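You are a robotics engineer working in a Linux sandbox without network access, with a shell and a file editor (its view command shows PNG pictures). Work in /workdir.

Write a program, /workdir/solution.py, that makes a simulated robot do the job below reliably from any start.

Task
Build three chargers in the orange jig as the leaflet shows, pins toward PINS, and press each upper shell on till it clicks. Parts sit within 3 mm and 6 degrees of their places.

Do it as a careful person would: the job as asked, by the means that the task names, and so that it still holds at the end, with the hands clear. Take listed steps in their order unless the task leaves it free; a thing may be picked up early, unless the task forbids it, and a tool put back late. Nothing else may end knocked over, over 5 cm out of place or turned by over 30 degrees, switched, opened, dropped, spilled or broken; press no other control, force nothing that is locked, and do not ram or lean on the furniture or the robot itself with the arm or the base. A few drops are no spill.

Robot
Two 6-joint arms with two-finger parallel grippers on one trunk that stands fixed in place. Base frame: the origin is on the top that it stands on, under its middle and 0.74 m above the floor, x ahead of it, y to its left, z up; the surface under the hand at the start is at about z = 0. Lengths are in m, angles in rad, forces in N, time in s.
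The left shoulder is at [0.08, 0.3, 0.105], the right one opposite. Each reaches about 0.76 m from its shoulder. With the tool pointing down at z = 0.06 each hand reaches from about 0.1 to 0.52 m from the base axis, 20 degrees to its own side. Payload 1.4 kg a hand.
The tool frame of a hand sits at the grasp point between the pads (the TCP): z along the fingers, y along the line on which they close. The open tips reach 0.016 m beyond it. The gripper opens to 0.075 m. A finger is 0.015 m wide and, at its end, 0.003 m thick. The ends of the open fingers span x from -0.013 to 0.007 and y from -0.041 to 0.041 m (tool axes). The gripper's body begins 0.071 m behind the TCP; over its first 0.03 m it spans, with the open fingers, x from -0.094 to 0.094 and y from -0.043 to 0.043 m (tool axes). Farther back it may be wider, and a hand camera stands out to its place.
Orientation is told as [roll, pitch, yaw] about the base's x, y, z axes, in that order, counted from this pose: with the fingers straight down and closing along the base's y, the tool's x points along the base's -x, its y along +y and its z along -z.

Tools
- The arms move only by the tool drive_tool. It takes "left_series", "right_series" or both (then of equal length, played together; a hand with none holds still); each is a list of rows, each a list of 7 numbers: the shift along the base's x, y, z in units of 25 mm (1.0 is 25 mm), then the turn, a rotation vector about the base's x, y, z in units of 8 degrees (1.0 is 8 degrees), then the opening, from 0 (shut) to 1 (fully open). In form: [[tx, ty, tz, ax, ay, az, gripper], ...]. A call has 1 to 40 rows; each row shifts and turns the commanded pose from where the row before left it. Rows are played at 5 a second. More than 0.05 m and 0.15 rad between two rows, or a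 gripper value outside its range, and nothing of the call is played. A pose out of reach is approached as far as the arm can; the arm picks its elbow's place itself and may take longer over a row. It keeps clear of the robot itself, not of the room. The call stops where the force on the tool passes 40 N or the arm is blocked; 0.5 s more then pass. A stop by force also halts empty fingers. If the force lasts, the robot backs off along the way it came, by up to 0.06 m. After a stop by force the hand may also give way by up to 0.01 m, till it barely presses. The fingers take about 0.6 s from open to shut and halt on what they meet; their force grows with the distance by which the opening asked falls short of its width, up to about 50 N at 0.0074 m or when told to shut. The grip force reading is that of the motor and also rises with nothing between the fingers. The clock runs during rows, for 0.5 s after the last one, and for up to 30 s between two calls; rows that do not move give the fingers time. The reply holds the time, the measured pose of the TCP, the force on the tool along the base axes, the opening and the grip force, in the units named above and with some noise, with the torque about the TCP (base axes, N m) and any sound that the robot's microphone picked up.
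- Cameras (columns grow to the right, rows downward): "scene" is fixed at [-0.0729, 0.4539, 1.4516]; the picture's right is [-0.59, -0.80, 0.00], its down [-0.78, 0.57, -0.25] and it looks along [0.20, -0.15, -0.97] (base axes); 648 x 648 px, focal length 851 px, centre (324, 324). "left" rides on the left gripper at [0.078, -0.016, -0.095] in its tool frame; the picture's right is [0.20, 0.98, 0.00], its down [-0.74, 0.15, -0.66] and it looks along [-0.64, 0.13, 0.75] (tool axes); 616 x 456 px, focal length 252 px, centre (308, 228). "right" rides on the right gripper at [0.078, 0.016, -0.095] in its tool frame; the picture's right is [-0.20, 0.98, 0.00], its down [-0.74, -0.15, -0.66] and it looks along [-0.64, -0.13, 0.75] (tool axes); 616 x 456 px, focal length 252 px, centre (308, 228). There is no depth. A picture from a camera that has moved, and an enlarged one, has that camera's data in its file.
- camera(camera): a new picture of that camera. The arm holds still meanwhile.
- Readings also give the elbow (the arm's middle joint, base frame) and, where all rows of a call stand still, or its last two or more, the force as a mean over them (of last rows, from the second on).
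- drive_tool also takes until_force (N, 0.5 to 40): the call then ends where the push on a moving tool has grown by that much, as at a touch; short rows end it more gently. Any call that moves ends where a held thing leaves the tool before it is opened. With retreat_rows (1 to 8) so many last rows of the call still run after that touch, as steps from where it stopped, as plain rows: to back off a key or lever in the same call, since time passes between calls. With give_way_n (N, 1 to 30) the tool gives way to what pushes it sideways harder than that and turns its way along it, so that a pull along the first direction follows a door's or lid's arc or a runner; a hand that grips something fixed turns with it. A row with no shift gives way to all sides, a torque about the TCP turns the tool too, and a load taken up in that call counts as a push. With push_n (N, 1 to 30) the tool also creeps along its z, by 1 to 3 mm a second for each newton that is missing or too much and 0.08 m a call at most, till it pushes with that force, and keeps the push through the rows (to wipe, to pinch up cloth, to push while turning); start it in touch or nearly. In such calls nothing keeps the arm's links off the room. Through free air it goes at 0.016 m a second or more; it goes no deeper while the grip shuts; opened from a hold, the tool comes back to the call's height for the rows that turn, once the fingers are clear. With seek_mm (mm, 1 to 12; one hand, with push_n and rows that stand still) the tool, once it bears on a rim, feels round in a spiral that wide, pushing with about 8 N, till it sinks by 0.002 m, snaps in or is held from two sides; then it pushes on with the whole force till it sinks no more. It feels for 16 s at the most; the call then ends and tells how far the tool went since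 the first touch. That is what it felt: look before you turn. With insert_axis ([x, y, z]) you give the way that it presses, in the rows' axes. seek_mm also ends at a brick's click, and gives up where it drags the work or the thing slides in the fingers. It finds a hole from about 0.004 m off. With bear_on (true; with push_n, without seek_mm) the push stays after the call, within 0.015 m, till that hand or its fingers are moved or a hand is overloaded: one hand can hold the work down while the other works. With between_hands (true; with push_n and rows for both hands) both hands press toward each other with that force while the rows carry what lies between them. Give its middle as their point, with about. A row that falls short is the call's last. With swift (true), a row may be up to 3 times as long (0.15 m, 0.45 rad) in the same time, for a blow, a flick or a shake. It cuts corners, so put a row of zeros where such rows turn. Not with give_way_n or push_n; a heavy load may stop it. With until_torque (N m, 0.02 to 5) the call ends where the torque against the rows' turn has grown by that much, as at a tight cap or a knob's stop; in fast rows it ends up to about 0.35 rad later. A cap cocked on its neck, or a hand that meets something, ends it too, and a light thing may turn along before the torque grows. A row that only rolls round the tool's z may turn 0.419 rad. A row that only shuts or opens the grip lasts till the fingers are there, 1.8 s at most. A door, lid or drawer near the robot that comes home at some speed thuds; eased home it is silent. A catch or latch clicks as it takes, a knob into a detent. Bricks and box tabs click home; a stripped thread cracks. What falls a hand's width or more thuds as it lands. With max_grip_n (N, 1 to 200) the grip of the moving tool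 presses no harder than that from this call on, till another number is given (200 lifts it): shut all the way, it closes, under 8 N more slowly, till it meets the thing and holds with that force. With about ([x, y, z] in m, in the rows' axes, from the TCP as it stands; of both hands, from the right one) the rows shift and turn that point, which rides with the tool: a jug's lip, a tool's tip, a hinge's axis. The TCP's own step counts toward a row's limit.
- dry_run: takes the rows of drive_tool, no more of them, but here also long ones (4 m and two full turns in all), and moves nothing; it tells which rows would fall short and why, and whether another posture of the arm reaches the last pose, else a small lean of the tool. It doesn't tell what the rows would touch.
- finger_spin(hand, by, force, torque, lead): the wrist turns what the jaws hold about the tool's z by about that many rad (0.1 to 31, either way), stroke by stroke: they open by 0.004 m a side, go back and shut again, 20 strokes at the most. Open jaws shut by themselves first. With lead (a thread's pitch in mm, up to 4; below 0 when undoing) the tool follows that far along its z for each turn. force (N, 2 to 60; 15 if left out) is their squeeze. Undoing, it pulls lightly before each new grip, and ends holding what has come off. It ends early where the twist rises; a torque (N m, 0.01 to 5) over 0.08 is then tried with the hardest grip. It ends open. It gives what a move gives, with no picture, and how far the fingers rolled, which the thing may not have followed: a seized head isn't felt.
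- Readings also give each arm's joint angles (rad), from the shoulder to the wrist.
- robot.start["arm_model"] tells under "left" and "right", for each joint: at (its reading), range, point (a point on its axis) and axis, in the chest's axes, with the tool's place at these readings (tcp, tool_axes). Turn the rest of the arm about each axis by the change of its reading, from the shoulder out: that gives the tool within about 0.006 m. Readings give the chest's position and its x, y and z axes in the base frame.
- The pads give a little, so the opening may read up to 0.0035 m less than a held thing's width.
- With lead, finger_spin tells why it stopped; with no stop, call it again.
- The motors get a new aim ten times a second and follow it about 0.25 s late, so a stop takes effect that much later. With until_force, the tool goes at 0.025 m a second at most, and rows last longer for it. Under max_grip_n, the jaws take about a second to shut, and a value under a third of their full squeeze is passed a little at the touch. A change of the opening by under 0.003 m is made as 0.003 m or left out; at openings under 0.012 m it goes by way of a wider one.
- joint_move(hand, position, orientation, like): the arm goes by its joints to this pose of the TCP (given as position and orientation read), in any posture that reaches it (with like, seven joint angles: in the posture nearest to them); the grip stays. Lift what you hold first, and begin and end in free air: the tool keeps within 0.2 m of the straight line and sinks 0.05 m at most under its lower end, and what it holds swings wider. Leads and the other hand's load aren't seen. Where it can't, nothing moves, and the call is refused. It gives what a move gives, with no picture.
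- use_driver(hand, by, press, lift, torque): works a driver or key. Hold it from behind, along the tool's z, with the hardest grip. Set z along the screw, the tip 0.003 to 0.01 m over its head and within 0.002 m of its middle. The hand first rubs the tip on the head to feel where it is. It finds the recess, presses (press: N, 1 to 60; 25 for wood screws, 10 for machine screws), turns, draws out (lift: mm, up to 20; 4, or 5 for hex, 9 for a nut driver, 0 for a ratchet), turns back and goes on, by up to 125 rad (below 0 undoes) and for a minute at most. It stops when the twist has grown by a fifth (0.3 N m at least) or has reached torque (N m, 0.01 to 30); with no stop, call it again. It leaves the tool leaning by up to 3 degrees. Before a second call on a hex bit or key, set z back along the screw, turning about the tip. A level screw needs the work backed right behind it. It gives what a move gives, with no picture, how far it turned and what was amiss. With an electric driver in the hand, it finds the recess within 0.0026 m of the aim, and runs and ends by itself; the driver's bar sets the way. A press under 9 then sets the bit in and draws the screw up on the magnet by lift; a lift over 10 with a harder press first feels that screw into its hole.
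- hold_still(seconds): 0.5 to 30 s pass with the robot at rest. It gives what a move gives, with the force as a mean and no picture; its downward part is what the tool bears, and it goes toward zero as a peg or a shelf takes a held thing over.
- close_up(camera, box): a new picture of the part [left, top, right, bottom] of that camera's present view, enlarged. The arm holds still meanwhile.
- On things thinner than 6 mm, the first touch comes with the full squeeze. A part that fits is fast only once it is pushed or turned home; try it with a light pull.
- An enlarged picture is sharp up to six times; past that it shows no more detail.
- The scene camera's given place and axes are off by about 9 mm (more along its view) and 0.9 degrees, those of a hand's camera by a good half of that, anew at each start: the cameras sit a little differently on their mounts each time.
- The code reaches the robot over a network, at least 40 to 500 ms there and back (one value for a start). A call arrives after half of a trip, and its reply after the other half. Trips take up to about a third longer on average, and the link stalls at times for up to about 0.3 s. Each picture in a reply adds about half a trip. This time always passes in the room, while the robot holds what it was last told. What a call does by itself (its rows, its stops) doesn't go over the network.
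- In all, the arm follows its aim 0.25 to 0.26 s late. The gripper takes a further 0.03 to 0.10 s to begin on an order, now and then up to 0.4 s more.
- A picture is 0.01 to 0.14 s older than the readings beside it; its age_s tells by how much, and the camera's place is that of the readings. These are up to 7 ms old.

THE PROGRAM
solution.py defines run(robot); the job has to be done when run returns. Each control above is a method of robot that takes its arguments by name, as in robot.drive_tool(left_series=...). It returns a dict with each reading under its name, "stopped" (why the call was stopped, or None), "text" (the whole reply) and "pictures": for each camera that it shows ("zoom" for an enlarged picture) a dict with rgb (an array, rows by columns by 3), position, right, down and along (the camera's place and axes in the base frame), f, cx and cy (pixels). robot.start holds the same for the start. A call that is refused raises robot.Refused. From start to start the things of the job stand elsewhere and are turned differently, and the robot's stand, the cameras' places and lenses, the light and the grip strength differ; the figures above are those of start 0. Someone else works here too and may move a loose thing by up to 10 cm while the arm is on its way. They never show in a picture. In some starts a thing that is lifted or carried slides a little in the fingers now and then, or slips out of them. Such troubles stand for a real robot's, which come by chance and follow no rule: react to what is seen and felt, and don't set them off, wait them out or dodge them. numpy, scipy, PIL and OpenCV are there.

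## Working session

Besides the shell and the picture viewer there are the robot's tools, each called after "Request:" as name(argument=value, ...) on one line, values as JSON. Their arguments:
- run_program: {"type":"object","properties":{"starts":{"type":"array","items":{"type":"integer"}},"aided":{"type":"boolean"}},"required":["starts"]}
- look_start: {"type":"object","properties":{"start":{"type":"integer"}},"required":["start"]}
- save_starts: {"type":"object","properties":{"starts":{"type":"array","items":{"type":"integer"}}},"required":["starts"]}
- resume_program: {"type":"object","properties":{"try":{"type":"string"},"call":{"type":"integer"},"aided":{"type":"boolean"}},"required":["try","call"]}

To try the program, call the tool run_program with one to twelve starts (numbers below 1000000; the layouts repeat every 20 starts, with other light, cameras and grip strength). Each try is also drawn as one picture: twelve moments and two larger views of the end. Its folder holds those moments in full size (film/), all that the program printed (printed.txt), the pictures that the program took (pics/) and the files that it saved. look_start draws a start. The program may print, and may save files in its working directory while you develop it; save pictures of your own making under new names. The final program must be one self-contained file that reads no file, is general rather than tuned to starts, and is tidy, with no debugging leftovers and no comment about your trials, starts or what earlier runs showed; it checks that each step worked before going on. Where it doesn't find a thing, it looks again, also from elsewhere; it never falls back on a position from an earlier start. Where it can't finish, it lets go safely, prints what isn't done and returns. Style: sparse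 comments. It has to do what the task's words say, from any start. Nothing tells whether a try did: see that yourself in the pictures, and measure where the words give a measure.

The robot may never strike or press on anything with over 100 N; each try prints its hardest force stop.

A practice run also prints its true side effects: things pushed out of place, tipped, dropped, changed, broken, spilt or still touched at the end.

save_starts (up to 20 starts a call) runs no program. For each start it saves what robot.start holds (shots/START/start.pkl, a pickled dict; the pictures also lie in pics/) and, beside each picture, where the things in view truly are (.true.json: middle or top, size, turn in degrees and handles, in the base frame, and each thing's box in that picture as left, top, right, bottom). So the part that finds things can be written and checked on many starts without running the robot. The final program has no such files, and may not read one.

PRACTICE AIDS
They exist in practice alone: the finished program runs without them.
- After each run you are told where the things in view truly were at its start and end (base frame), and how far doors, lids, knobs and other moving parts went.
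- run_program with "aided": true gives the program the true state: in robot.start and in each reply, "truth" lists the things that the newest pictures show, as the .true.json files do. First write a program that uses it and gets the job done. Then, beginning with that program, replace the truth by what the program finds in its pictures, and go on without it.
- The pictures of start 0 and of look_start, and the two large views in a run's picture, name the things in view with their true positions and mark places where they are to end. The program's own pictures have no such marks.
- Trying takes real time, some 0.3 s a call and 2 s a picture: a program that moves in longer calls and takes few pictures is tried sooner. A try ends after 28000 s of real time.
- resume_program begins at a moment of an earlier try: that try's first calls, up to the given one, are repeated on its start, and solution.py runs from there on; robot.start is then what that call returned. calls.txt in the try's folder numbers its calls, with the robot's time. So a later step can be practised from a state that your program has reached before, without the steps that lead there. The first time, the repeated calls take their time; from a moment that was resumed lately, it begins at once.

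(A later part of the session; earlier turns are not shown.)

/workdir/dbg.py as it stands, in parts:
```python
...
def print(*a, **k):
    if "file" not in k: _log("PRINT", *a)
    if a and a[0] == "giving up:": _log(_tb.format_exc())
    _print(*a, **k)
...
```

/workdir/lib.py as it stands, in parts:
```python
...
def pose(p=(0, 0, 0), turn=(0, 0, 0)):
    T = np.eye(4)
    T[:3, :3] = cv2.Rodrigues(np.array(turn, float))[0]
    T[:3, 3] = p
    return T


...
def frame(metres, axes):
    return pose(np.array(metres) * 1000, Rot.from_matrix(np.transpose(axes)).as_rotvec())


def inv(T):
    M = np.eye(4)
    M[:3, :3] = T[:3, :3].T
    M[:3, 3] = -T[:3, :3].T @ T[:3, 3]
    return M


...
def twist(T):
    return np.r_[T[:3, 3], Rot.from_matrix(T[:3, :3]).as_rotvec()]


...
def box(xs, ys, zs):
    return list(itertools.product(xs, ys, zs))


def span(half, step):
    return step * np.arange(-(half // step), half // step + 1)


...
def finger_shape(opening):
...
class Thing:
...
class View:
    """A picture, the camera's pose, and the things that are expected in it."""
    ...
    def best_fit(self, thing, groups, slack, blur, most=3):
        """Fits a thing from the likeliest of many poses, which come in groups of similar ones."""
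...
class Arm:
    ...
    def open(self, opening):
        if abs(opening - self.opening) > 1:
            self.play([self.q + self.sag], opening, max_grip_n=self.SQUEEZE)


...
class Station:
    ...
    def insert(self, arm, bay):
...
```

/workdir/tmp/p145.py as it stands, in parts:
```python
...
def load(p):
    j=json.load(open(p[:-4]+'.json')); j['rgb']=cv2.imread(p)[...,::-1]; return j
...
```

View /workdir/tmp/mo.png

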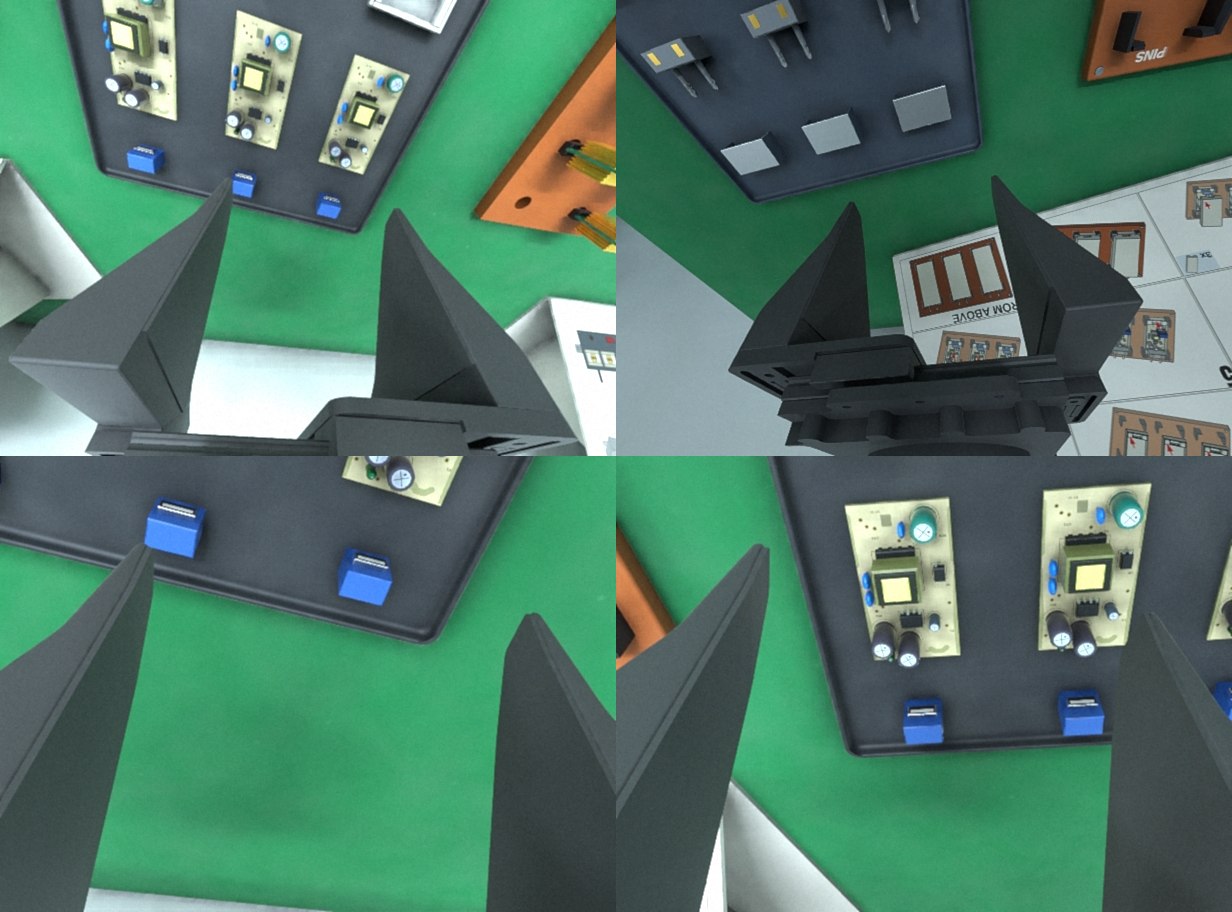

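```bash
cd /workdir; cat src/c_vision.py
```

```text
# ---------------------------------------------------------------- vision

# How far a pose may be off in each of its six ways.
RESTING = (8, 8, 2.5, 0.012, 0.012, 0.1)
ASTRAY = (8, 8, 5, 0.02, 0.02, 0.1)
FIRM = (1, 0.5, 1, 0.006, 0.015, 0.008)
SLID = (3, 0.5, 3, 0.012, 0.05, 0.012)
FALLEN = (4, 3, 4, 0.15, 0.12, 0.08)
# How many times more unlike its colours a part may look where there is other reason to expect it.
LENIENCY = 1.4


def tone(rgb):
    return np.log(np.maximum(rgb, 0) + 20.0)


def greenish(rgb):
    return (rgb[..., 1] > 1.35 * rgb[..., 0] + 3) & (rgb[..., 1] > 1.15 * rgb[..., 2])


@dataclass
class Fit:
    at: np.ndarray
    doubt: np.ndarray   # covariance of a shift and turn in the thing's own frame
    share: float        # of the expected edge points, how many were found
    count: int

    @property
    def found(self):
        return self.share * self.count

    @property
    def evidence(self):
        return (self.share - 0.5) * self.count


class View:
    """A picture, the camera's pose, and the things that are expected in it."""

    def __init__(self, raw, camera=None, things=()):
        self.smooth = cv2.GaussianBlur(np.asarray(raw["rgb"], np.float32), (0, 0), 0.7)
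        self.f = raw["f"]
        self.centre = np.array([raw["cx"], raw["cy"]]) - 0.5
        self.size = np.array(self.smooth.shape[1::-1])
        self.told = frame(raw["position"], [raw["right"], raw["down"], raw["along"]])
        self.camera = self.told if camera is None else camera
        self.things = list(things)
        self.gradients = {}

    def project(self, pts):
        pts = put(inv(self.camera), pts)
        return self.f * pts[..., :2] / np.maximum(pts[..., 2:], 1e-3) + self.centre

    def rays(self, uv):
        rays = np.concatenate([(uv - self.centre) / self.f, np.ones(uv.shape[:-1] + (1,))], -1)
        return unit(rays) @ self.camera[:3, :3].T

    def onto(self, uv, height):
        """Where pixels lie on a level plane."""
        rays, eye = self.rays(uv), self.camera[:3, 3]
        return eye + rays * (height - eye[2]) / np.minimum(rays[..., 2:], -0.05)

    def scale(self, at):
        return self.f / np.linalg.norm((at - self.camera)[:3, 3])

    def gap(self, thing, A, B):
        """How far a thing at one pose shows from itself at another, across the line of sight."""
        return np.ptp([self.project(put(at, thing.shape.pts)) for at in (A, B)], axis=0).max() / self.scale(A)

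    def inside(self, uv, margin=0):
        return ((uv >= margin) & (uv <= self.size - 1 - margin)).all(-1)

    def sample(self, uv):
        return cv2.remap(self.smooth, uv.astype(np.float32), None, cv2.INTER_LINEAR, borderMode=cv2.BORDER_REPLICATE)

    def colours(self, pts):
        """The colours at points, and which of them are in the picture."""
        uv = self.project(pts)
        return self.sample(uv.reshape(-1, uv.shape[-2], 2)).reshape(pts.shape), self.inside(uv)

    def trace(self, things, uv):
        """Depth, colour and the number of the thing that each pixel should show."""
        rays = self.rays(uv)
        depth, owner = np.full(len(rays), 1e4), np.full(len(rays), -1)
        colour = np.tile(np.array(GROUND, float), (len(rays), 1))
        for k, thing in enumerate(things):
            d, c = thing.shape.cast(put(inv(thing.at), self.camera[:3, 3]), rays @ thing.at[:3, :3], thing.at[2, :3])
            hit = d < depth
            depth[hit], colour[hit], owner[hit] = d[hit], c[hit], k
        return depth, colour, owner

    def unlikeness(self, thing, at):
        """How much the picture differs from a thing's colours at a pose; more than one if it is mostly hidden."""
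        uv = self.project(put(at, thing.shape.pts))
        blur = 1.3 * self.scale(at) * 40 / np.ptp(uv, axis=0)
        uv = np.dstack(np.meshgrid(*np.linspace(uv.min(0), uv.max(0), 40).T))
        whole = self.trace([Thing(thing.shape, at)], uv.reshape(-1, 2))[2] == 0
        _, colour, owner = self.trace(self.with_thing(thing, at), uv.reshape(-1, 2))
        seen = self.inside(uv) & (owner == 0).reshape(40, 40)
        if seen.sum() <= 0.4 * whole.sum():
            return 2
        soft = lambda rgb: cv2.GaussianBlur(rgb * seen[..., None], (0, 0), blur[0], sigmaY=blur[1])[seen]
        weight = soft(np.ones((40, 40, 3)))
        error = tone(soft(self.sample(uv)) / weight) - tone(soft(colour.reshape(40, 40, 3)) / weight)
        red, green, blue = error.mean(0)
        return np.linalg.norm([error.std(0).mean(), 0.25 * (green + 0.2), 0.2 * (red - blue)])

    def shows(self, part, fit, lenient=False):
        limit = part.kind.unlike * (LENIENCY if lenient or fit.evidence > 60 else 1)
        return fit.share > 0.7 and fit.count >= 20 and self.unlikeness(part, fit.at) < limit

    def with_thing(self, thing, at):
        return [Thing(thing.shape, at)] + [t for t in self.things if t is not thing]

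    def edge_points(self, shape, at, gap):
        """Points along the edges that face the camera, their normals in the picture, and their edges' numbers."""
        eye = put(inv(at), self.camera[:3, 3])
        a, b, n1, n2, bevel = np.split(shape.edges, [3, 6, 9, 12], axis=1)
        f1, f2 = ((eye - a) * n1).sum(1), ((eye - a) * n2).sum(1)
        reach = np.linalg.norm(np.cross(unit(b - a), eye - a), axis=1)
        ahead = inv(self.camera) @ at
        seen = (np.maximum(f1, f2) > 0) & (put(ahead, a)[:, 2] > 10) & (put(ahead, b)[:, 2] > 10)
        # A broken edge shows at its outer line against the background, else at its lower line.
        inward = np.where(np.minimum(f1, f2) > 0.05 * reach, n1[:, 2] > n2[:, 2], np.abs(f1) > np.abs(f2))
        shift = -bevel * np.where(inward[:, None], n1, n2)
        a, b = (a + shift)[seen], (b + shift)[seen]
        along = self.project(put(at, b)) - self.project(put(at, a))
        count = ((np.linalg.norm(along, axis=1) - 2) // gap).clip(0, 150).astype(int)
        edge = np.repeat(np.arange(len(a)), count)
        t = (np.arange(len(edge)) - np.repeat(np.cumsum(count) - count, count) + 0.7) / (count[edge] + 0.4)
        pts = a[edge] + t[:, None] * (b - a)[edge]
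        keep = self.inside(self.project(put(at, pts)), 4)
        return pts[keep], unit(along[edge])[keep] @ [[0, 1], [-1, 0]], edge[keep]

    def edges(self, thing, at, gap=None):
        """The edge points of a thing that would show at this pose, with the step in tone across each."""
        gap = gap or np.clip(thing.shape.size.max() * self.scale(at) / 10, 3, 6)
        pts, normal, edge = self.edge_points(thing.shape, at, gap)
        uv, far = self.project(put(at, pts)), np.linalg.norm(put(at, pts) - self.camera[:3, 3], axis=1)
        aside = 1.2 + 0.5 * self.f / far[:, None]
        sides = np.vstack([uv - aside * normal, uv + aside * normal])
        depth, colour, owner = self.trace(self.with_thing(thing, at), sides)
        depth, colour, owner = depth.reshape(2, -1), colour.reshape(2, -1, 3), owner.reshape(2, -1)
        slack = 1.5 + 4 * aside[:, 0] * far / self.f
        mine = ((owner == 0) & (np.abs(depth - far) < slack)).any(0) & (depth.min(0) > far - slack)
        step = tone(colour[1]) - tone(colour[0])
        keep = mine & (np.linalg.norm(step, axis=1) > 0.3)
        return pts[keep], normal[keep], step[keep], edge[keep]

    def hits(self, uv, normal, step, reach):
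        """The offsets along each normal at which the expected step peaks, and their quality from 0 to 1."""
        offsets = np.arange(-reach - 1.5, reach + 1.6, 0.5)
        line = uv[:, None] + offsets[:, None] * normal[:, None]
        along = (normal @ [[0, 1], [-1, 0]])[:, None]
        colour = sum(self.sample(line + s * along) for s in (-2.2, -0.7, 0.7, 2.2)) / 4
        before, after = colour[:, :-4], colour[:, 4:]
        change, way = (after - before) / ((before + after) / 2 + 20), unit(step)[:, None]
        strength = (change * way).sum(2)
        strength = np.minimum(strength, 2 * strength - 0.5 * np.linalg.norm(change, axis=2))
        slope = ((after - before) * way).sum(2)
        left, mid, right = slope[:, :-2], slope[:, 1:-1], slope[:, 2:]
        peak = (mid > left) & (mid >= right) & (mid > 3)
        quality = np.where(peak, strength[:, 1:-1] / (0.12 + 0.2 * np.linalg.norm(step, axis=1)[:, None]), 0).clip(0)
        at = offsets[3:-3] + 0.25 * (left - right) / np.where(peak, left - 2 * mid + right, -1)
        best = np.argsort(-quality, axis=1)[:, :3]
        quality = np.take_along_axis(quality, best, 1)
        quality = quality / np.maximum(quality[:, :1], 1)
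        return np.take_along_axis(at, best, 1), np.where(quality > 0.15, quality, 0)

    def fit(self, thing, at, slack, reaches=(7, 4, 2)):
        """Moves a thing from `at` till its edges lie on those pictured; `slack` is its doubt in each of six ways."""
        x, prior = np.zeros(6), np.diag(1 / np.square(slack))
        for reach in reaches:
            T = at @ pose(x[:3], x[3:])
            pts, normal, step, edge = self.edges(thing, T)
            if len(pts) < 6:
                return Fit(at, np.linalg.inv(prior), 0, 0)
            offsets, quality = self.hits(self.project(put(T, pts)), normal, step, reach)
            J = slopes(lambda d: (self.project(put(T @ pose(d[:3], d[3:]), pts)) * normal).sum(1), 6)
            # The errors along one edge are alike, so a long edge counts for less than its points.
            worth = np.minimum(1, (4 / np.bincount(edge)[edge]) ** 0.5)
            for blur in np.geomspace(0.6 * reach, max(0.6, 0.2 * reach), 7):
                like = quality * np.exp(-0.5 * (offsets / blur) ** 2)
                miss = (like * offsets).sum(1) / (like.sum(1) + 1e-9)
                weight = worth * like.sum(1) / (like.sum(1) + 0.15) / blur ** 2
                H = prior + J.T @ (J * weight[:, None])
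                change = np.linalg.solve(H, J.T @ (weight * miss) - prior @ x)
                x, offsets = x + change, offsets - (J @ change)[:, None]
        found = np.minimum(1, 2 * (quality * (np.abs(offsets) < 1.2)).max(1))
        return Fit(at @ pose(x[:3], x[3:]), np.linalg.inv(H), float(found.mean()), len(pts))

    def scores(self, thing, at, poses, blur):
        """How well the edges that show at one pose fit the picture under each of many poses near it."""
        if blur not in self.gradients:
            soft = tone(cv2.GaussianBlur(self.smooth, (0, 0), blur))
            self.gradients[blur] = np.dstack([cv2.Sobel(soft, cv2.CV_32F, *d) for d in ((1, 0), (0, 1))]) * blur / 3
        pts, normal, step, _ = self.edges(thing, at, gap=3 * blur)
        size = np.linalg.norm(step, axis=1, keepdims=True)
        probe = (normal[:, :, None] * unit(step)[:, None]).reshape(-1, 6) / (0.12 + 0.2 * size)
        scores = []
        for some in np.array_split(poses, len(poses) // 1000 + 1):
            uv = self.project(pts @ some[:, :3, :3].transpose(0, 2, 1) + some[:, None, :3, 3])
            ok = self.inside(uv)
            column, row = np.rint(uv * ok[..., None]).astype(int).transpose(2, 0, 1)
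            seen = np.einsum("nkc,kc->nk", self.gradients[blur][row, column], probe.astype(np.float32))
            scores.append((np.tanh(seen) * ok).sum(1) / (len(pts) + 5))
        return np.concatenate(scores)

    def best_fit(self, thing, groups, slack, blur, most=3):
        """Fits a thing from the likeliest of many poses, which come in groups of similar ones."""
        ranked = []
        for poses in groups:
            scores = self.scores(thing, poses[len(poses) // 2], poses, blur)
            ranked.append((scores.max(), poses[scores.argmax()]))
        ranked.sort(key=lambda entry: -entry[0])
        fits = [self.fit(thing, at, slack, (2.5 * blur, 4, 2)) for _, at in ranked[:most]]
        return max(fits, key=lambda fit: fit.evidence)

    def search(self, thing, at, slack, spread, headings=(0,)):
        """Finds a thing that lies within `spread` of a pose and within 15 degrees of one of the headings."""
        blur = float(np.clip(round(2 * self.scale(at)) / 2, 1, 4))
        step = 1.5 * blur / self.scale(at)
        shifts = np.array([flat(x, y, 0) for x, y, _ in box(span(spread, step), span(spread, step), [0])]) - np.eye(4)
        turns = span(0.27, min(0.13, 3 * step / thing.shape.size.max()))
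        groups = [np.concatenate([at @ flat(0, 0, 0, h + turn) + shifts for turn in turns]) for h in headings]
        return self.best_fit(thing, groups, slack, blur, most=4)

    def sweep(self, thing, heading=0):
        """Finds a big thing from a camera whose own pose is far off."""
        steps = span(0.24, 0.015)
        swings = np.array([self.camera @ pose(turn=s) @ inv(self.camera) for s in box(steps, steps, [0])])
        ray = (thing.at - self.camera)[:3, 3]
        groups = [np.concatenate([swings @ pose(far * ray) @ thing.at @ flat(0, 0, 0, heading + yaw)
                                  for yaw in span(0.11, 0.035)]) for far in (-0.06, 0, 0.06)]
        return self.best_fit(thing, groups, (20, 20, 20, 0.1, 0.1, 0.1), blur=3)

    def slid(self, part, spread, tilt):
        """Fits a part that may have slid and pitched between the fingers."""
        about = pose(part.kind.tips)
        shifts = [pose(s) @ about for s in box(span(spread, 1.5), [0], span(spread, 1.5))]
        groups = [np.array([part.at @ s @ pose(turn=(0, t, 0)) @ inv(about) for s in shifts]) for t in span(tilt, 0.08)]
        return self.best_fit(part, groups, SLID, blur=3)

    def on_level(self, thing, at, height):
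        """Fits a thing that stands level at a known height, which pins down how far off it is."""
        top = thing.shape.centre * [1, 1, 2]
        middle = self.onto(self.project(put(at, top)), height + top[2])
        return self.fit(thing, flat(*middle, yaw_of(at)) @ pose(-top), (1.5, 1, 0.1, 0.003, 0.003, 0.02), (5, 3, 2))

    def patches(self, kind):
        """Poses of the patches that stand out in a kind's tint and have about its size."""
        bright = tone(self.smooth) @ np.array(kind.tint, np.float32)
        length, breadth, height = kind.shape.size
        eye, found = self.camera[:3, 3], []
        for level in np.linspace(np.median(bright), bright.max(), 12)[1:-1]:
            for outline in cv2.findContours((bright > level).astype(np.uint8), cv2.RETR_LIST, cv2.CHAIN_APPROX_SIMPLE)[0]:
                if cv2.contourArea(outline) < 20:
                    continue
                pts = self.onto(outline[:, 0].astype(float), TRAY_FLOOR + 0.6 * height)
                (x, y), sides, _ = cv2.minAreaRect(pts[:, :2].astype(np.float32))
                slant = np.hypot(x - eye[0], y - eye[1]) / eye[2]
                extra = np.sort(sides) - np.sort([length, breadth])
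                fits = (extra < 8 + height * slant).all() and max(sides) > 0.8 * max(length, breadth) and extra[0] > -22
                if fits and slant < 1.8 and all(apart(flat(x, y, 0), other) > 5 for other in found):
                    found.append(flat(x, y, TRAY_FLOOR))
        return found

    def strays(self, thing, spread):
        """Places near a thing's last pose that show its colour rather than those of the known things, best first."""
        u, v = np.meshgrid(span(spread, 1.5), span(spread, 1.5))
        uv = self.project(put(flat(*thing.at[:2, 3], 20, yaw_of(thing.at)), np.dstack([u, v, 0 * u])))
        rgb, uv = self.sample(uv).reshape(-1, 3), uv.reshape(-1, 2)
        _, expected, owner = self.trace(self.things, uv)
        expected[owner < 0] = np.where(greenish(rgb)[:, None], MAT, TRAY)[owner < 0]
        seen = tone(rgb) - np.median((tone(rgb) - tone(expected))[self.inside(uv)], axis=0)
        off = lambda colour: np.linalg.norm(seen - tone(colour), axis=1).clip(0.2, 0.9)
        gain = off(expected) - np.min([off(solid.top) for solid in thing.shape.solids], axis=0)
        gain = (gain.clip(-0.1) * self.inside(uv)).reshape(u.shape)
        length, breadth = thing.shape.size[:2] / 6
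        soft = lambda k: cv2.GaussianBlur(gain, (0, 0), k * length, sigmaY=k * breadth, borderType=cv2.BORDER_CONSTANT)
        gain = (soft(1) - 0.7 * soft(2.5)).ravel()
        for _ in range(3):
            k = gain.argmax()
            if gain[k] > 0.02:
                yield uv[k]
            gain[np.hypot((u - u.flat[k]) / length, (v - v.flat[k]) / breadth).ravel() < 3] = 0

    def leaning(self, thing, pixel, heights):
        """Fits a thing whose middle shows near a pixel and that has turned by up to 60 degrees since its last pose."""
        shape, longest = thing.shape, thing.shape.size.max()
        step = np.clip(longest / 12, 2, 5)
        steps, fine = span(0.25 * longest, step), min(0.125, 3 * step / longest)
        middles = np.array([self.onto(pixel, z) + (x, y, 0) for x, y, z in box(steps, steps, heights)])
        shifts = np.array([pose(middle) for middle in middles]) - np.eye(4)
        turned = lambda turn: pose(turn=turn) @ flat(0, 0, 0, yaw_of(thing.at)) @ pose(-shape.centre)
        turns = [turn for turn in np.array(box(*[span(1, 3 * fine)] * 3)) if np.linalg.norm(turn) < 1]
        groups = (np.concatenate([turned(turn + tweak) + shifts for tweak in box(*[(-fine, 0, fine)] * 3)]) for turn in turns)
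        blur = round(step * self.scale(pose(middles[0])) / 1.5)
        return self.polish(thing, self.best_fit(thing, groups, FALLEN, blur, most=20))

    def polish(self, thing, fit):
        """Starts a fit anew from poses all round it, and keeps the best that stays above the table."""
        kicks = np.vstack([np.diag(FALLEN), -np.diag(FALLEN)])
        for _ in range(3):
            fits = [self.fit(thing, fit.at @ pose(kick[:3], kick[3:]), FALLEN, (10, 5, 2)) for kick in kicks]
            fit = max(fits + [fit], key=lambda f: f.evidence + 2 * min(0, lowest(thing, f.at) + 2))
        return fit
```

```bash
cd /workdir; sed -n 1,148p src/d_arm.py; cat runs/041_start205/pics/000_right.json; echo; grep -h " mount " runs/0{32,34,35,36,41}_*/log.txt | awk '{print $4,$5,$6}' | sort -u | wc -l
```

```text
# ---------------------------------------------------------------- the arms

class Chain:
    """An arm's kinematics, from the model that the robot gives at the start."""

    JOINTS = [0, 1, 3, 4, 5, 6]
    WEIGHTS = np.array([1, 1, 1, 200, 200, 200])

    def __init__(self, model, chest):
        self.rest = np.array(model["at"])[self.JOINTS]
        self.low, self.high = np.array(model["range"])[self.JOINTS].T
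        self.points = put(chest, np.array(model["point"])[self.JOINTS] * 1000)
        self.axes = unit(np.array(model["axis"])[self.JOINTS]) @ chest[:3, :3].T
        self.tool = chest @ frame(model["tcp"], model["tool_axes"])

    def forward(self, q):
        """The tool's pose, and how each joint shifts and turns it."""
        T, spots = np.eye(4), []
        for point, axis, angle in zip(self.points, self.axes, q - self.rest):
            spots.append((put(T, point), T[:3, :3] @ axis))
            step = pose(turn=axis * angle)
            step[:3, 3] = point - step[:3, :3] @ point
            T = T @ step
        T = T @ self.tool
        points, axes = np.array(spots).transpose(1, 0, 2)
        return T, np.vstack([np.cross(axes, T[:3, 3] - points).T, axes.T])

    def solve(self, goal, q, offset=0):
        """Joint angles for a tool pose, and by how much they miss it; the joints truly stand `offset` further."""
        for _ in range(25):
            T, J = self.forward(q + offset)
            miss = shift_between(T, goal) * self.WEIGHTS
            if np.linalg.norm(miss) < 0.01:
                break
            J = J * self.WEIGHTS[:, None]
            step = np.linalg.solve(J.T @ J + 30 * np.eye(6), J.T @ miss)
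            q = np.clip(q + step / max(1, 2.5 * np.abs(step).max()), self.low, self.high)
        return q, np.linalg.norm(miss)


class Arm:
    """Moves a hand to true poses, learning how its readings err and how its joints trail their aim."""

    # Errors of the readings: the base's shift, the tool's shift, the joints' offsets, the joints' play.
    DOUBT = np.r_[12, 12, 1.5, 2, 2, 2, 0.025, 0.015, 0.02, 0.04, 0.04, 0.04, 0.003, 0.002, 0.002, 0.003, 0.003, 0.003]
    FRICTION = np.array([4, 11, 7, 5, 6, 6]) / 1000
    SCATTER = np.array([1.3, 2.8, 3.2, 2.8, 2, 2]) / 1000
    TRAVEL, SQUEEZE = 80, 32

    def __init__(self, robot, name):
        self.robot, self.name = robot, name
        start = robot.start
        self.chain = Chain(start["arm_model"][name], frame(start["chest position"], start["chest axes"]))
        self.base = self.chain.points[0] * [1, 1, 0]
        self.error, self.doubt = np.zeros(18), np.diag(self.DOUBT ** 2)
        self.sag = self.sag_aloft = np.zeros(6)
        self.friction = self.FRICTION
        self.q = self.q_seen = self.chain.rest
        self.held = self.hold = self.grip = None
        self.clicked, self.clear = False, {}
        self.take(start)
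        self.aim, self.opening = self.q, min(self.width, 75)
        self.mount = inv(self.read) @ View(start["pictures"][name]).told

    def call(self, control, **arguments):
        try:
            return getattr(self.robot, control)(**arguments)
        except self.robot.Refused as refusal:
            raise Trouble(f"{control} was refused: {refusal}") from refusal

    def take(self, reply):
        self.reply = reply
        turn = Rot.from_euler("xyz", reply[self.name + "_orientation"]).as_rotvec()
        self.read = pose(np.array(reply[self.name + "_position"]) * 1000, turn) @ FINGERS_DOWN
        self.q = self.chain.solve(self.read, np.array(reply[self.name + "_joint angles"])[Chain.JOINTS])[0]
        self.width = reply[self.name + "_width"] * 1000
        self.clicked |= any(line.startswith("heard") and ("snap" in line or "click" in line)
                            for line in reply.get("text", "").splitlines())
        if self.held:
            self.held.at = self.tool() @ self.grip

    def holds(self):
        return self.held is not None and -4 < self.width - self.held.kind.width < 2

    def regrip(self, at, play=(20, 1.2, 20, 0.03, 1, 0.015)):
        """Notes where the held part is, as far as the fingers, which keep it square, allow for that."""
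        off = twist(self.hold @ inv(self.tool()) @ at).clip(np.negative(play), play)
        self.grip = inv(self.hold) @ pose(off[:3], off[3:])
        self.held.at = self.tool() @ self.grip

    def tool(self, change=0):
        e = self.error + change
        return pose(e[:3]) @ self.chain.forward(self.q + e[6:12] + e[12:])[0] @ pose(e[3:6])

    def joints_for(self, goal, near=None):
        e = self.error
        if near is None:
            near = np.array([-self.bearing(goal), 0.5, 1.3, 1.3, np.pi / 2, 0])
        return self.chain.solve(pose(-e[:3]) @ goal @ pose(-e[3:6]), near, e[6:12] + e[12:])

    def bearing(self, T):
        return np.arctan2(T[1, 3] - self.base[1], T[0, 3] - self.base[0])

    def reaches(self, goal):
        """Whether the hand gets to a pose with some room to spare, and to travel height over it."""
        outward = np.array([np.cos(self.bearing(goal)), np.sin(self.bearing(goal)), 0])
        inner, aloft = pose(-12 * outward) @ goal, raised(goal, self.TRAVEL - goal[2, 3])
        for T in (pose(15 * outward) @ goal, inner, aloft):
            q, miss = self.joints_for(T)
            if miss > 0.5 or (np.minimum(q - self.chain.low, self.chain.high - q) < 0.06).any():
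                return False
        if apart(goal, pose(self.base)) > 290 and goal[0, 3] > 210:
            return True
        key = np.rint(goal[:3] * [10, 10, 10, 0.2]).astype(int).tobytes()
        if key not in self.clear:
            path = self.line(aloft, 120) + [self.joints_for(inner)[0]]
            reply = self.call("dry_run", **{self.name + "_series": self.rows(path, split=False)})
            self.clear[key] = "robot's body" not in reply["text"]
        return self.clear[key]

    def learn(self, thing_at, fit, ways=slice(6)):
        """Corrects the readings by a thing of known pose that was fitted from the present camera pose."""
        in_tool = inv(self.tool()) @ fit.at
        miss = lambda change: twist(inv(self.tool(change) @ in_tool) @ thing_at)[ways]
        noise = (fit.doubt + np.diag([0.1, 0.1, 0.1, 0.001, 0.001, 0.001]) ** 2)[ways, ways]
        change = np.zeros(18)
        for _ in range(2):
            H = slopes(lambda d: miss(change + d), 18)
            gain = self.doubt @ H.T @ np.linalg.inv(H @ self.doubt @ H.T + noise)
            change = gain @ (H @ change - miss(change))
        self.error, self.doubt = self.error + change, self.doubt - gain @ H @ self.doubt

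    def picture(self, focus=None):
        """A view through the hand's camera, enlarged on the points given."""
        kept = np.r_[np.ones(12), 0.8 * np.exp(-np.abs(self.q - self.q_seen).max() / 0.2) * np.ones(6)]
        self.error, self.q_seen = kept * self.error, self.q
        self.doubt = self.doubt * np.outer(kept, kept) + np.diag((1.0002 - kept ** 2) * self.DOUBT ** 2)
        if focus is None:
            raw = self.call("camera", camera=self.name)["pictures"][self.name]
        else:
            whole = View(self.robot.start["pictures"][self.name], self.tool() @ self.mount)
            uv = whole.project(focus)
            half = whole.size / 2 * np.clip(((np.ptp(uv, axis=0) + 30) / whole.size).max(), 0.4, 1)
            middle = np.clip((uv.min(0) + uv.max(0)) / 2, half, whole.size - half)
            corners = [int(round(v)) for v in np.r_[middle - half, middle + half]]
            raw = self.call("close_up", camera=self.name, box=corners)["pictures"]["zoom"]
        return View(raw, self.tool() @ self.mount, [Thing(finger_shape(self.width), self.tool())])

{"position": [0.3211, -0.2801, 0.222], "right": [0.2043, 0.9789, -0.0006], "down": [0.7594, -0.1581, 0.6311], "along": [0.6177, -0.1294, -0.7757], "f": 251.7, "cx": 308.0, "cy": 228.0, "age_s": 0.106}
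119
```

```bash
cd /workdir; cat src/a_geometry.py; grep -n "def finger_shape" -A25 src/b_things.py; cat build.sh; ls shots | wc -l; ls
```

```text
"""Builds three chargers in the jig, steering each part by the hand's camera.

Lengths are in mm and poses are 4 x 4 matrices. A part's frame has its origin under its middle and x toward PINS.
"""
import itertools
from collections import Counter
from dataclasses import dataclass

import cv2
import numpy as np
from scipy.optimize import linear_sum_assignment
from scipy.spatial import ConvexHull
from scipy.spatial.transform import Rotation as Rot


class Trouble(Exception):
    """A step didn't work out."""


class Replan(Exception):
    """A part lies otherwise than was planned for."""


# ---------------------------------------------------------------- geometry

def pose(p=(0, 0, 0), turn=(0, 0, 0)):
    T = np.eye(4)
    T[:3, :3] = cv2.Rodrigues(np.array(turn, float))[0]
    T[:3, 3] = p
    return T


def flat(x, y, z, yaw=0):
    return pose((x, y, z), (0, 0, yaw))


def frame(metres, axes):
    return pose(np.array(metres) * 1000, Rot.from_matrix(np.transpose(axes)).as_rotvec())


def inv(T):
    M = np.eye(4)
    M[:3, :3] = T[:3, :3].T
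    M[:3, 3] = -T[:3, :3].T @ T[:3, 3]
    return M


def put(T, pts):
    return np.asarray(pts, float) @ T[:3, :3].T + T[:3, 3]


def twist(T):
    return np.r_[T[:3, 3], Rot.from_matrix(T[:3, :3]).as_rotvec()]


def shift_between(A, B):
    """The shift and the turn, along the base's axes, that take A to B."""
    return np.r_[B[:3, 3] - A[:3, 3], twist(B @ inv(A))[3:]]


def raised(T, height):
    return flat(0, 0, height) @ T


def yaw_of(T):
    return float(np.arctan2(T[1, 0] - T[0, 1], T[0, 0] + T[1, 1]))


def apart(A, B):
    return float(np.linalg.norm((A - B)[:2, 3]))


def unit(v):
    return v / (np.linalg.norm(v, axis=-1, keepdims=True) + 1e-12)


def box(xs, ys, zs):
    return list(itertools.product(xs, ys, zs))


def span(half, step):
    return step * np.arange(-(half // step), half // step + 1)


def slopes(f, size):
    """The derivatives of f at zero, one column for each of its numbers."""
    return np.column_stack([(f(1e-4 * d) - f(-1e-4 * d)) / 2e-4 for d in np.eye(size)])


class Solid:
    """A convex piece with its rough colours; `bevel` is how far its top and bottom edges are broken."""

    def __init__(self, pts, top, side=None, bevel=(0, 0), track=True):
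        pts = np.array(pts, float)
        hull = ConvexHull(pts)
        self.pts = pts[hull.vertices]
        self.planes = hull.equations[np.unique(hull.equations.round(4) + 0.0, axis=0, return_index=True)[1]]
        self.top, self.side = np.array(top), np.array(side or top)
        on = np.abs(self.pts @ self.planes[:, :3].T + self.planes[:, 3]) < 0.01
        self.edges = []
        for a, b in itertools.combinations(range(len(self.planes)), 2):
            ends = self.pts[on[:, a] & on[:, b]]
            lean = self.planes[a, 2] + self.planes[b, 2]
            if len(ends) == 2 and (lean > 0.9 if track == "top" else track):
                broken = bevel[0] if lean > 0.9 else bevel[1] if lean < -0.9 else 0
                self.edges.append(np.r_[ends[0], ends[1], self.planes[a, :3], self.planes[b, :3], broken])

    def shade(self, upward):
        return self.side + np.clip(upward, 0, 1)[:, None] * (self.top - self.side)


class Shape:
    def __init__(self, solids):
        self.solids = solids
        self.pts = np.vstack([s.pts for s in solids])
        self.edges = np.array([e for s in solids for e in s.edges])
        self.centre = (self.pts.min(0) + self.pts.max(0)) / 2
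        self.size = np.ptp(self.pts, axis=0)
        self.balls = np.array([np.r_[s.pts.mean(0), np.linalg.norm(s.pts - s.pts.mean(0), axis=1).max()]
                               for s in solids])

    def cast(self, eye, rays, up):
        """Depth and colour of what each unit ray hits first."""
        depth, colour = np.full(len(rays), np.inf), np.zeros((len(rays), 3))
        to = self.balls[:, :3] - eye
        near = (to ** 2).sum(1) - np.maximum(rays @ to.T, 0) ** 2 < self.balls[:, 3] ** 2
        for k in np.flatnonzero(near.any(0)):
            solid, i = self.solids[k], np.flatnonzero(near[:, k])
            slope = rays[i] @ solid.planes[:, :3].T
            slope[np.abs(slope) < 1e-9] = 1e-9
            t = -(solid.planes[:, :3] @ eye + solid.planes[:, 3]) / slope
            enter = np.where(slope < 0, t, -np.inf)
            first = enter.max(1)
            hit = (first < np.where(slope > 0, t, np.inf).min(1)) & (first > 0) & (first < depth[i])
            depth[i[hit]], colour[i[hit]] = first[hit], solid.shade(solid.planes[enter.argmax(1)[hit], :3] @ up)
        return depth, colour


83:def finger_shape(opening):
84-    levels = [(FINGERTIP, (7, -4.8), (0, 2.95)), (-9, (6.5, -26.5), (0.5, 7.4)), (-48, (6.8, -59.4), (3.2, 22.9))]
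85-    solids = [Solid(box((-60, 12), (-opening / 2 - 28, opening / 2 + 28), (-100, -48)), DARK, track=False)]
86-    for s in (-1, 1):
87-        cuts = [box(xs, [s * (opening / 2 + y) for y in ys], [z]) for z, xs, ys in levels]
88-        solids += [Solid(cuts[0] + cuts[1], DARK), Solid(cuts[1] + cuts[2], DARK)]
89-    return Shape(solids)
90-
91-
92-@dataclass(eq=False)
93-class Kind:
94-    name: str
95-    shape: Shape
96-    seat: tuple     # its origin in the lower shell's frame
97-    entry: float    # how far over its seat it may first touch something
98-    drop: float     # how far over its seat it may be let go
99-    tips: tuple     # where the fingertips go
100-    width: float
101-    unlike: float   # how much a picture of it may differ from its rough colours
102-    tint: tuple = (1, 0, 0)
103-
104-    @property
105-    def weights(self):
106-        """How much an error in each of the six ways counts over its seat."""
107-        return np.array([1, 1, 0.5, 25, 25, max(25, self.shape.size[0] / 2)]) / 0.7
108-
#!/bin/bash
cd /workdir; cat src/[a-e]_*.py > lib.py
if [ "$1" = final ]; then cp lib.py solution.py; else cat lib.py dbg.py $1 > solution.py; fi
python -m pyflakes lib.py 2>/dev/null; python -c "import lib"; wc -l lib.py
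20
build.sh
c10.py
c2.py
c3.py
c4.py
c5.py
c6.py
c7.py
c8.py
c9.py
c_jig.py
c_jig2.py
c_lo.py
c_small.py
calib.py
crop.py
dbg.py
dev.py
disc.py
ed.py
held.py
kin.py
lib.py
mont.py
old
ov.py
p9.py
pics
probe_lib.py
res.py
res2.py
runs
shots
solution.py
solution_final_037.py
spot.py
src
src_024
src_026
src_027
src_028
src_029
src_032
src_034
src_035
src_036
src_038
start0
tmp
vis.py
x1.py
x2.py
x3.py
x4.py
x5.py
x6.py
x7.py
x8.py
x9.py
```

```bash
cd /workdir; cat > tmp/cal1.py <<'E'
import sys, json, glob
sys.path.insert(0,'.')
from lib import *
from PIL import Image
np.set_printoptions(precision=2, suppress=True, linewidth=200)
d='runs/041_start205/pics/'
def raw(n):
    j=json.load(open(d+n+'.json')); j['rgb']=np.array(Image.open(d+n+'.png').convert('RGB')); return j
mount=frame([0.078,-0.016,-0.095],[[0.20,0.98,0],[-0.74,0.15,-0.66],[-0.64,0.13,0.75]])
mount=pose((78.1,-15,-95),np.array([-600,-486,1305])/1000)
for n in ['000_left','002_zoom','005_zoom','007_zoom','010_zoom']:
    view=View(raw(n),mount,[Thing(finger_shape(74.9),np.eye(4))])
    fingers=view.things[0]
    shift=6
    steps = span(2.5 * shift, 1.5)
    shifts = box(steps, steps, [0])
    groups = [np.array([pose(view.camera[:3, :3] @ np.add(s, (0, 0, z))) @ fingers.at for s in shifts]) for z in span(42, 3)]
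    for slack in ([shift]*3+[0.004]*3,[shift]*3+[0.02]*3):
        fit = view.best_fit(fingers, groups, slack, blur=3)
        print(n, round(fit.share,2), fit.count, twist(inv(mount)@inv(fit.at)@mount)*[1,1,1,57,57,57])
E
python tmp/cal1.py
grep -h " mount " runs/0{32,34,35,36,41}_*/log.txt | head -20
```

```text
000_left 0.9 102 [-3.83 -2.17 17.24  0.09 -0.15 -0.26]
000_left 0.9 101 [-3.33 -2.06 17.17  0.17 -0.38 -0.21]
002_zoom 0.9 161 [-4.36 -2.48 17.22 -0.12  0.06 -0.28]
002_zoom 0.9 162 [-4.89 -2.66 17.27 -0.24  0.29 -0.37]
005_zoom 0.43 163 [-3.18 -2.8  20.07 -0.08 -0.03 -0.13]
005_zoom 0.43 162 [-1.43 -1.58 22.57  0.63 -0.42 -0.24]
007_zoom 0.77 161 [-3.75 -2.11 17.01  0.16 -0.16 -0.23]
007_zoom 0.77 160 [-3.4  -2.09 16.99  0.17 -0.31 -0.22]
010_zoom 0.8 162 [-4.18 -2.41 17.18 -0.04 -0.01 -0.22]
010_zoom 0.81 162 [-4.23 -2.57 17.2  -0.12  0.01 -0.24]
   6     12 mount 77.2 -17.4 -79.3 -610 -485 1299
  13     32 mount 69.1 21.1 -93.4 -511 -641 1685
   6     17 mount 82.9 -21.7 -99.8 -598 -483 1304
  13     33 mount 81.0 15.8 -90.9 -509 -643 1699
   6     20 mount 72.6 -11.0 -86.2 -594 -488 1307
  13     39 mount 71.4 17.3 -82.9 -513 -624 1695
   6     13 mount 78.8 -15.2 -93.2 -605 -491 1304
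  13     30 mount 76.4 16.3 -93.3 -515 -637 1689
   6     14 mount 81.0 -22.2 -92.9 -598 -491 1294
  13     35 mount 86.7 11.8 -104.8 -516 -627 1696
   6     17 mount 73.6 -17.0 -90.1 -607 -487 1305
  13     33 mount 79.6 17.8 -90.9 -512 -640 1697
   6     12 mount 77.0 -10.1 -96.1 -600 -489 1301
  13     28 mount 76.5 22.8 -92.2 -505 -631 1685
   6     16 mount 74.0 -16.9 -92.9 -600 -480 1310
  13     34 mount 75.9 15.7 -90.5 -511 -632 1691
   6     17 mount 76.4 -14.7 -96.5 -600 -483 1300
  13     33 mount 81.9 14.2 -92.0 -512 -626 1692
   6     16 mount 86.6 -20.1 -101.7 -608 -469 1308
  13     33 mount 84.7 16.3 -91.4 -506 -634 1688
```

```bash
cd /workdir; cat > tmp/cal2.py <<'E'
import sys, json, glob
sys.path.insert(0,'.')
from lib import *
np.set_printoptions(precision=2, suppress=True, linewidth=200)
N={'l':frame([0.078,-0.016,-0.095],[[0.20,0.98,0],[-0.74,0.15,-0.66],[-0.64,0.13,0.75]]),
   'r':frame([0.078,0.016,-0.095],[[-0.20,0.98,0],[-0.74,-0.15,-0.66],[-0.64,-0.13,0.75]])}
out={}
for f in glob.glob('runs/0[234]*/log.txt'):
    s=f.split('start')[1].split('/')[0]
    for line in open(f):
        w=line.split()
        if len(w)>8 and w[2]=='mount':
            v=np.array(w[3:9],float); a='l' if v[5]<1500 else 'r'
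            out[s,a]=twist(inv(N[a])@pose(v[:3],v[3:]/1000))
A=np.array(list(out.values()))*[1,1,1,57,57,57]
print(len(A),A.mean(0),A.std(0),A.min(0),A.max(0))
print(np.sort(A[:,2]))
E
python tmp/cal2.py; grep -h "fingers" runs/0{32,34,35,36,41}_*/log.txt | awk '{print $6}' | cut -d/ -f1 | sort -n | uniq -c | head -40
```

```text
261 [-0.1  -0.98  0.38  0.19  0.01  0.01] [3.42 3.23 6.58 0.31 0.46 0.33] [ -8.89  -9.94 -12.98  -0.79  -1.3   -0.97] [ 8.19  5.53 18.25  1.12  1.14  0.87]
[-12.98 -12.82 -12.81 -12.65 -12.48 -12.44 -12.38 -12.28 -12.09 -11.44 -11.29 -11.13 -11.04 -10.85 -10.54 -10.21  -9.8   -9.62  -9.59  -9.24  -9.23  -9.04  -8.82  -8.7   -8.61  -8.48  -8.27  -8.14
  -8.12  -7.96  -7.94  -7.69  -7.64  -7.59  -7.55  -7.53  -7.52  -7.45  -7.41  -7.39  -7.31  -7.3   -7.24  -7.22  -7.2   -6.93  -6.87  -6.7   -6.3   -6.21  -6.18  -6.18  -6.15  -6.11  -6.07  -5.94
  -5.91  -5.87  -5.76  -5.69  -5.45  -5.39  -5.39  -5.21  -5.07  -4.99  -4.84  -4.82  -4.79  -4.74  -4.63  -4.24  -4.15  -4.14  -3.79  -3.69  -3.58  -3.52  -3.47  -3.24  -2.98  -2.97  -2.97  -2.94
  -2.71  -2.54  -2.52  -2.47  -2.41  -2.39  -2.22  -2.15  -1.87  -1.73  -1.64  -1.6   -1.49  -1.43  -1.32  -1.21  -1.16  -0.99  -0.9   -0.9   -0.83  -0.83  -0.76  -0.7   -0.63  -0.27  -0.24  -0.21
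  -0.17  -0.11  -0.08  -0.02   0.05   0.06   0.07   0.07   0.21   0.24   0.54   0.56   0.59   0.61   0.65   0.72   0.73   0.8    0.82   0.86   0.95   0.98   0.99   1.11   1.16   1.18   1.18   1.22
   1.43   1.45   1.64   1.65   1.81   1.82   1.9    1.95   2.04   2.07   2.16   2.18   2.18   2.19   2.27   2.29   2.38   2.42   2.45   2.48   2.56   2.65   2.67   2.71   2.71   2.75   2.78   2.93
   3.33   3.44   3.54   3.56   3.6    3.64   3.66   3.68   3.88   3.97   4.04   4.18   4.25   4.26   4.32   4.43   4.49   4.5    4.56   4.58   4.58   4.67   4.75   4.78   4.8    4.84   4.86   5.26
   5.27   5.44   5.47   5.49   5.71   5.73   5.84   5.85   5.91   5.95   5.99   6.07   6.24   6.27   6.35   6.37   6.39   6.4    6.59   6.6    6.62   6.66   6.68   6.7    6.77   6.92   7.02   7.09
   7.4    7.52   7.75   7.94   7.95   8.1    8.26   8.3    8.38   8.4    8.47   8.54   8.58   8.9    9.05   9.15   9.2    9.28   9.65  10.14  10.3   10.59  10.77  11.    11.16  11.3   11.39  11.54
  11.98  12.16  12.95  13.2   13.5   13.62  14.18  17.45  18.25]
      6 didn't
      1 0.44
      1 0.46
      1 0.48
      1 0.51
      1 0.73
      2 0.75
      3 0.77
      1 0.80
      2 0.81
      2 0.82
      2 0.83
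      5 0.84
      4 0.85
      5 0.86
      8 0.87
     15 0.88
     21 0.89
     31 0.90
     31 0.91
     36 0.92
     40 0.93
     27 0.94
     38 0.95
     36 0.96
     34 0.97
      8 0.98
      2 0.99
```

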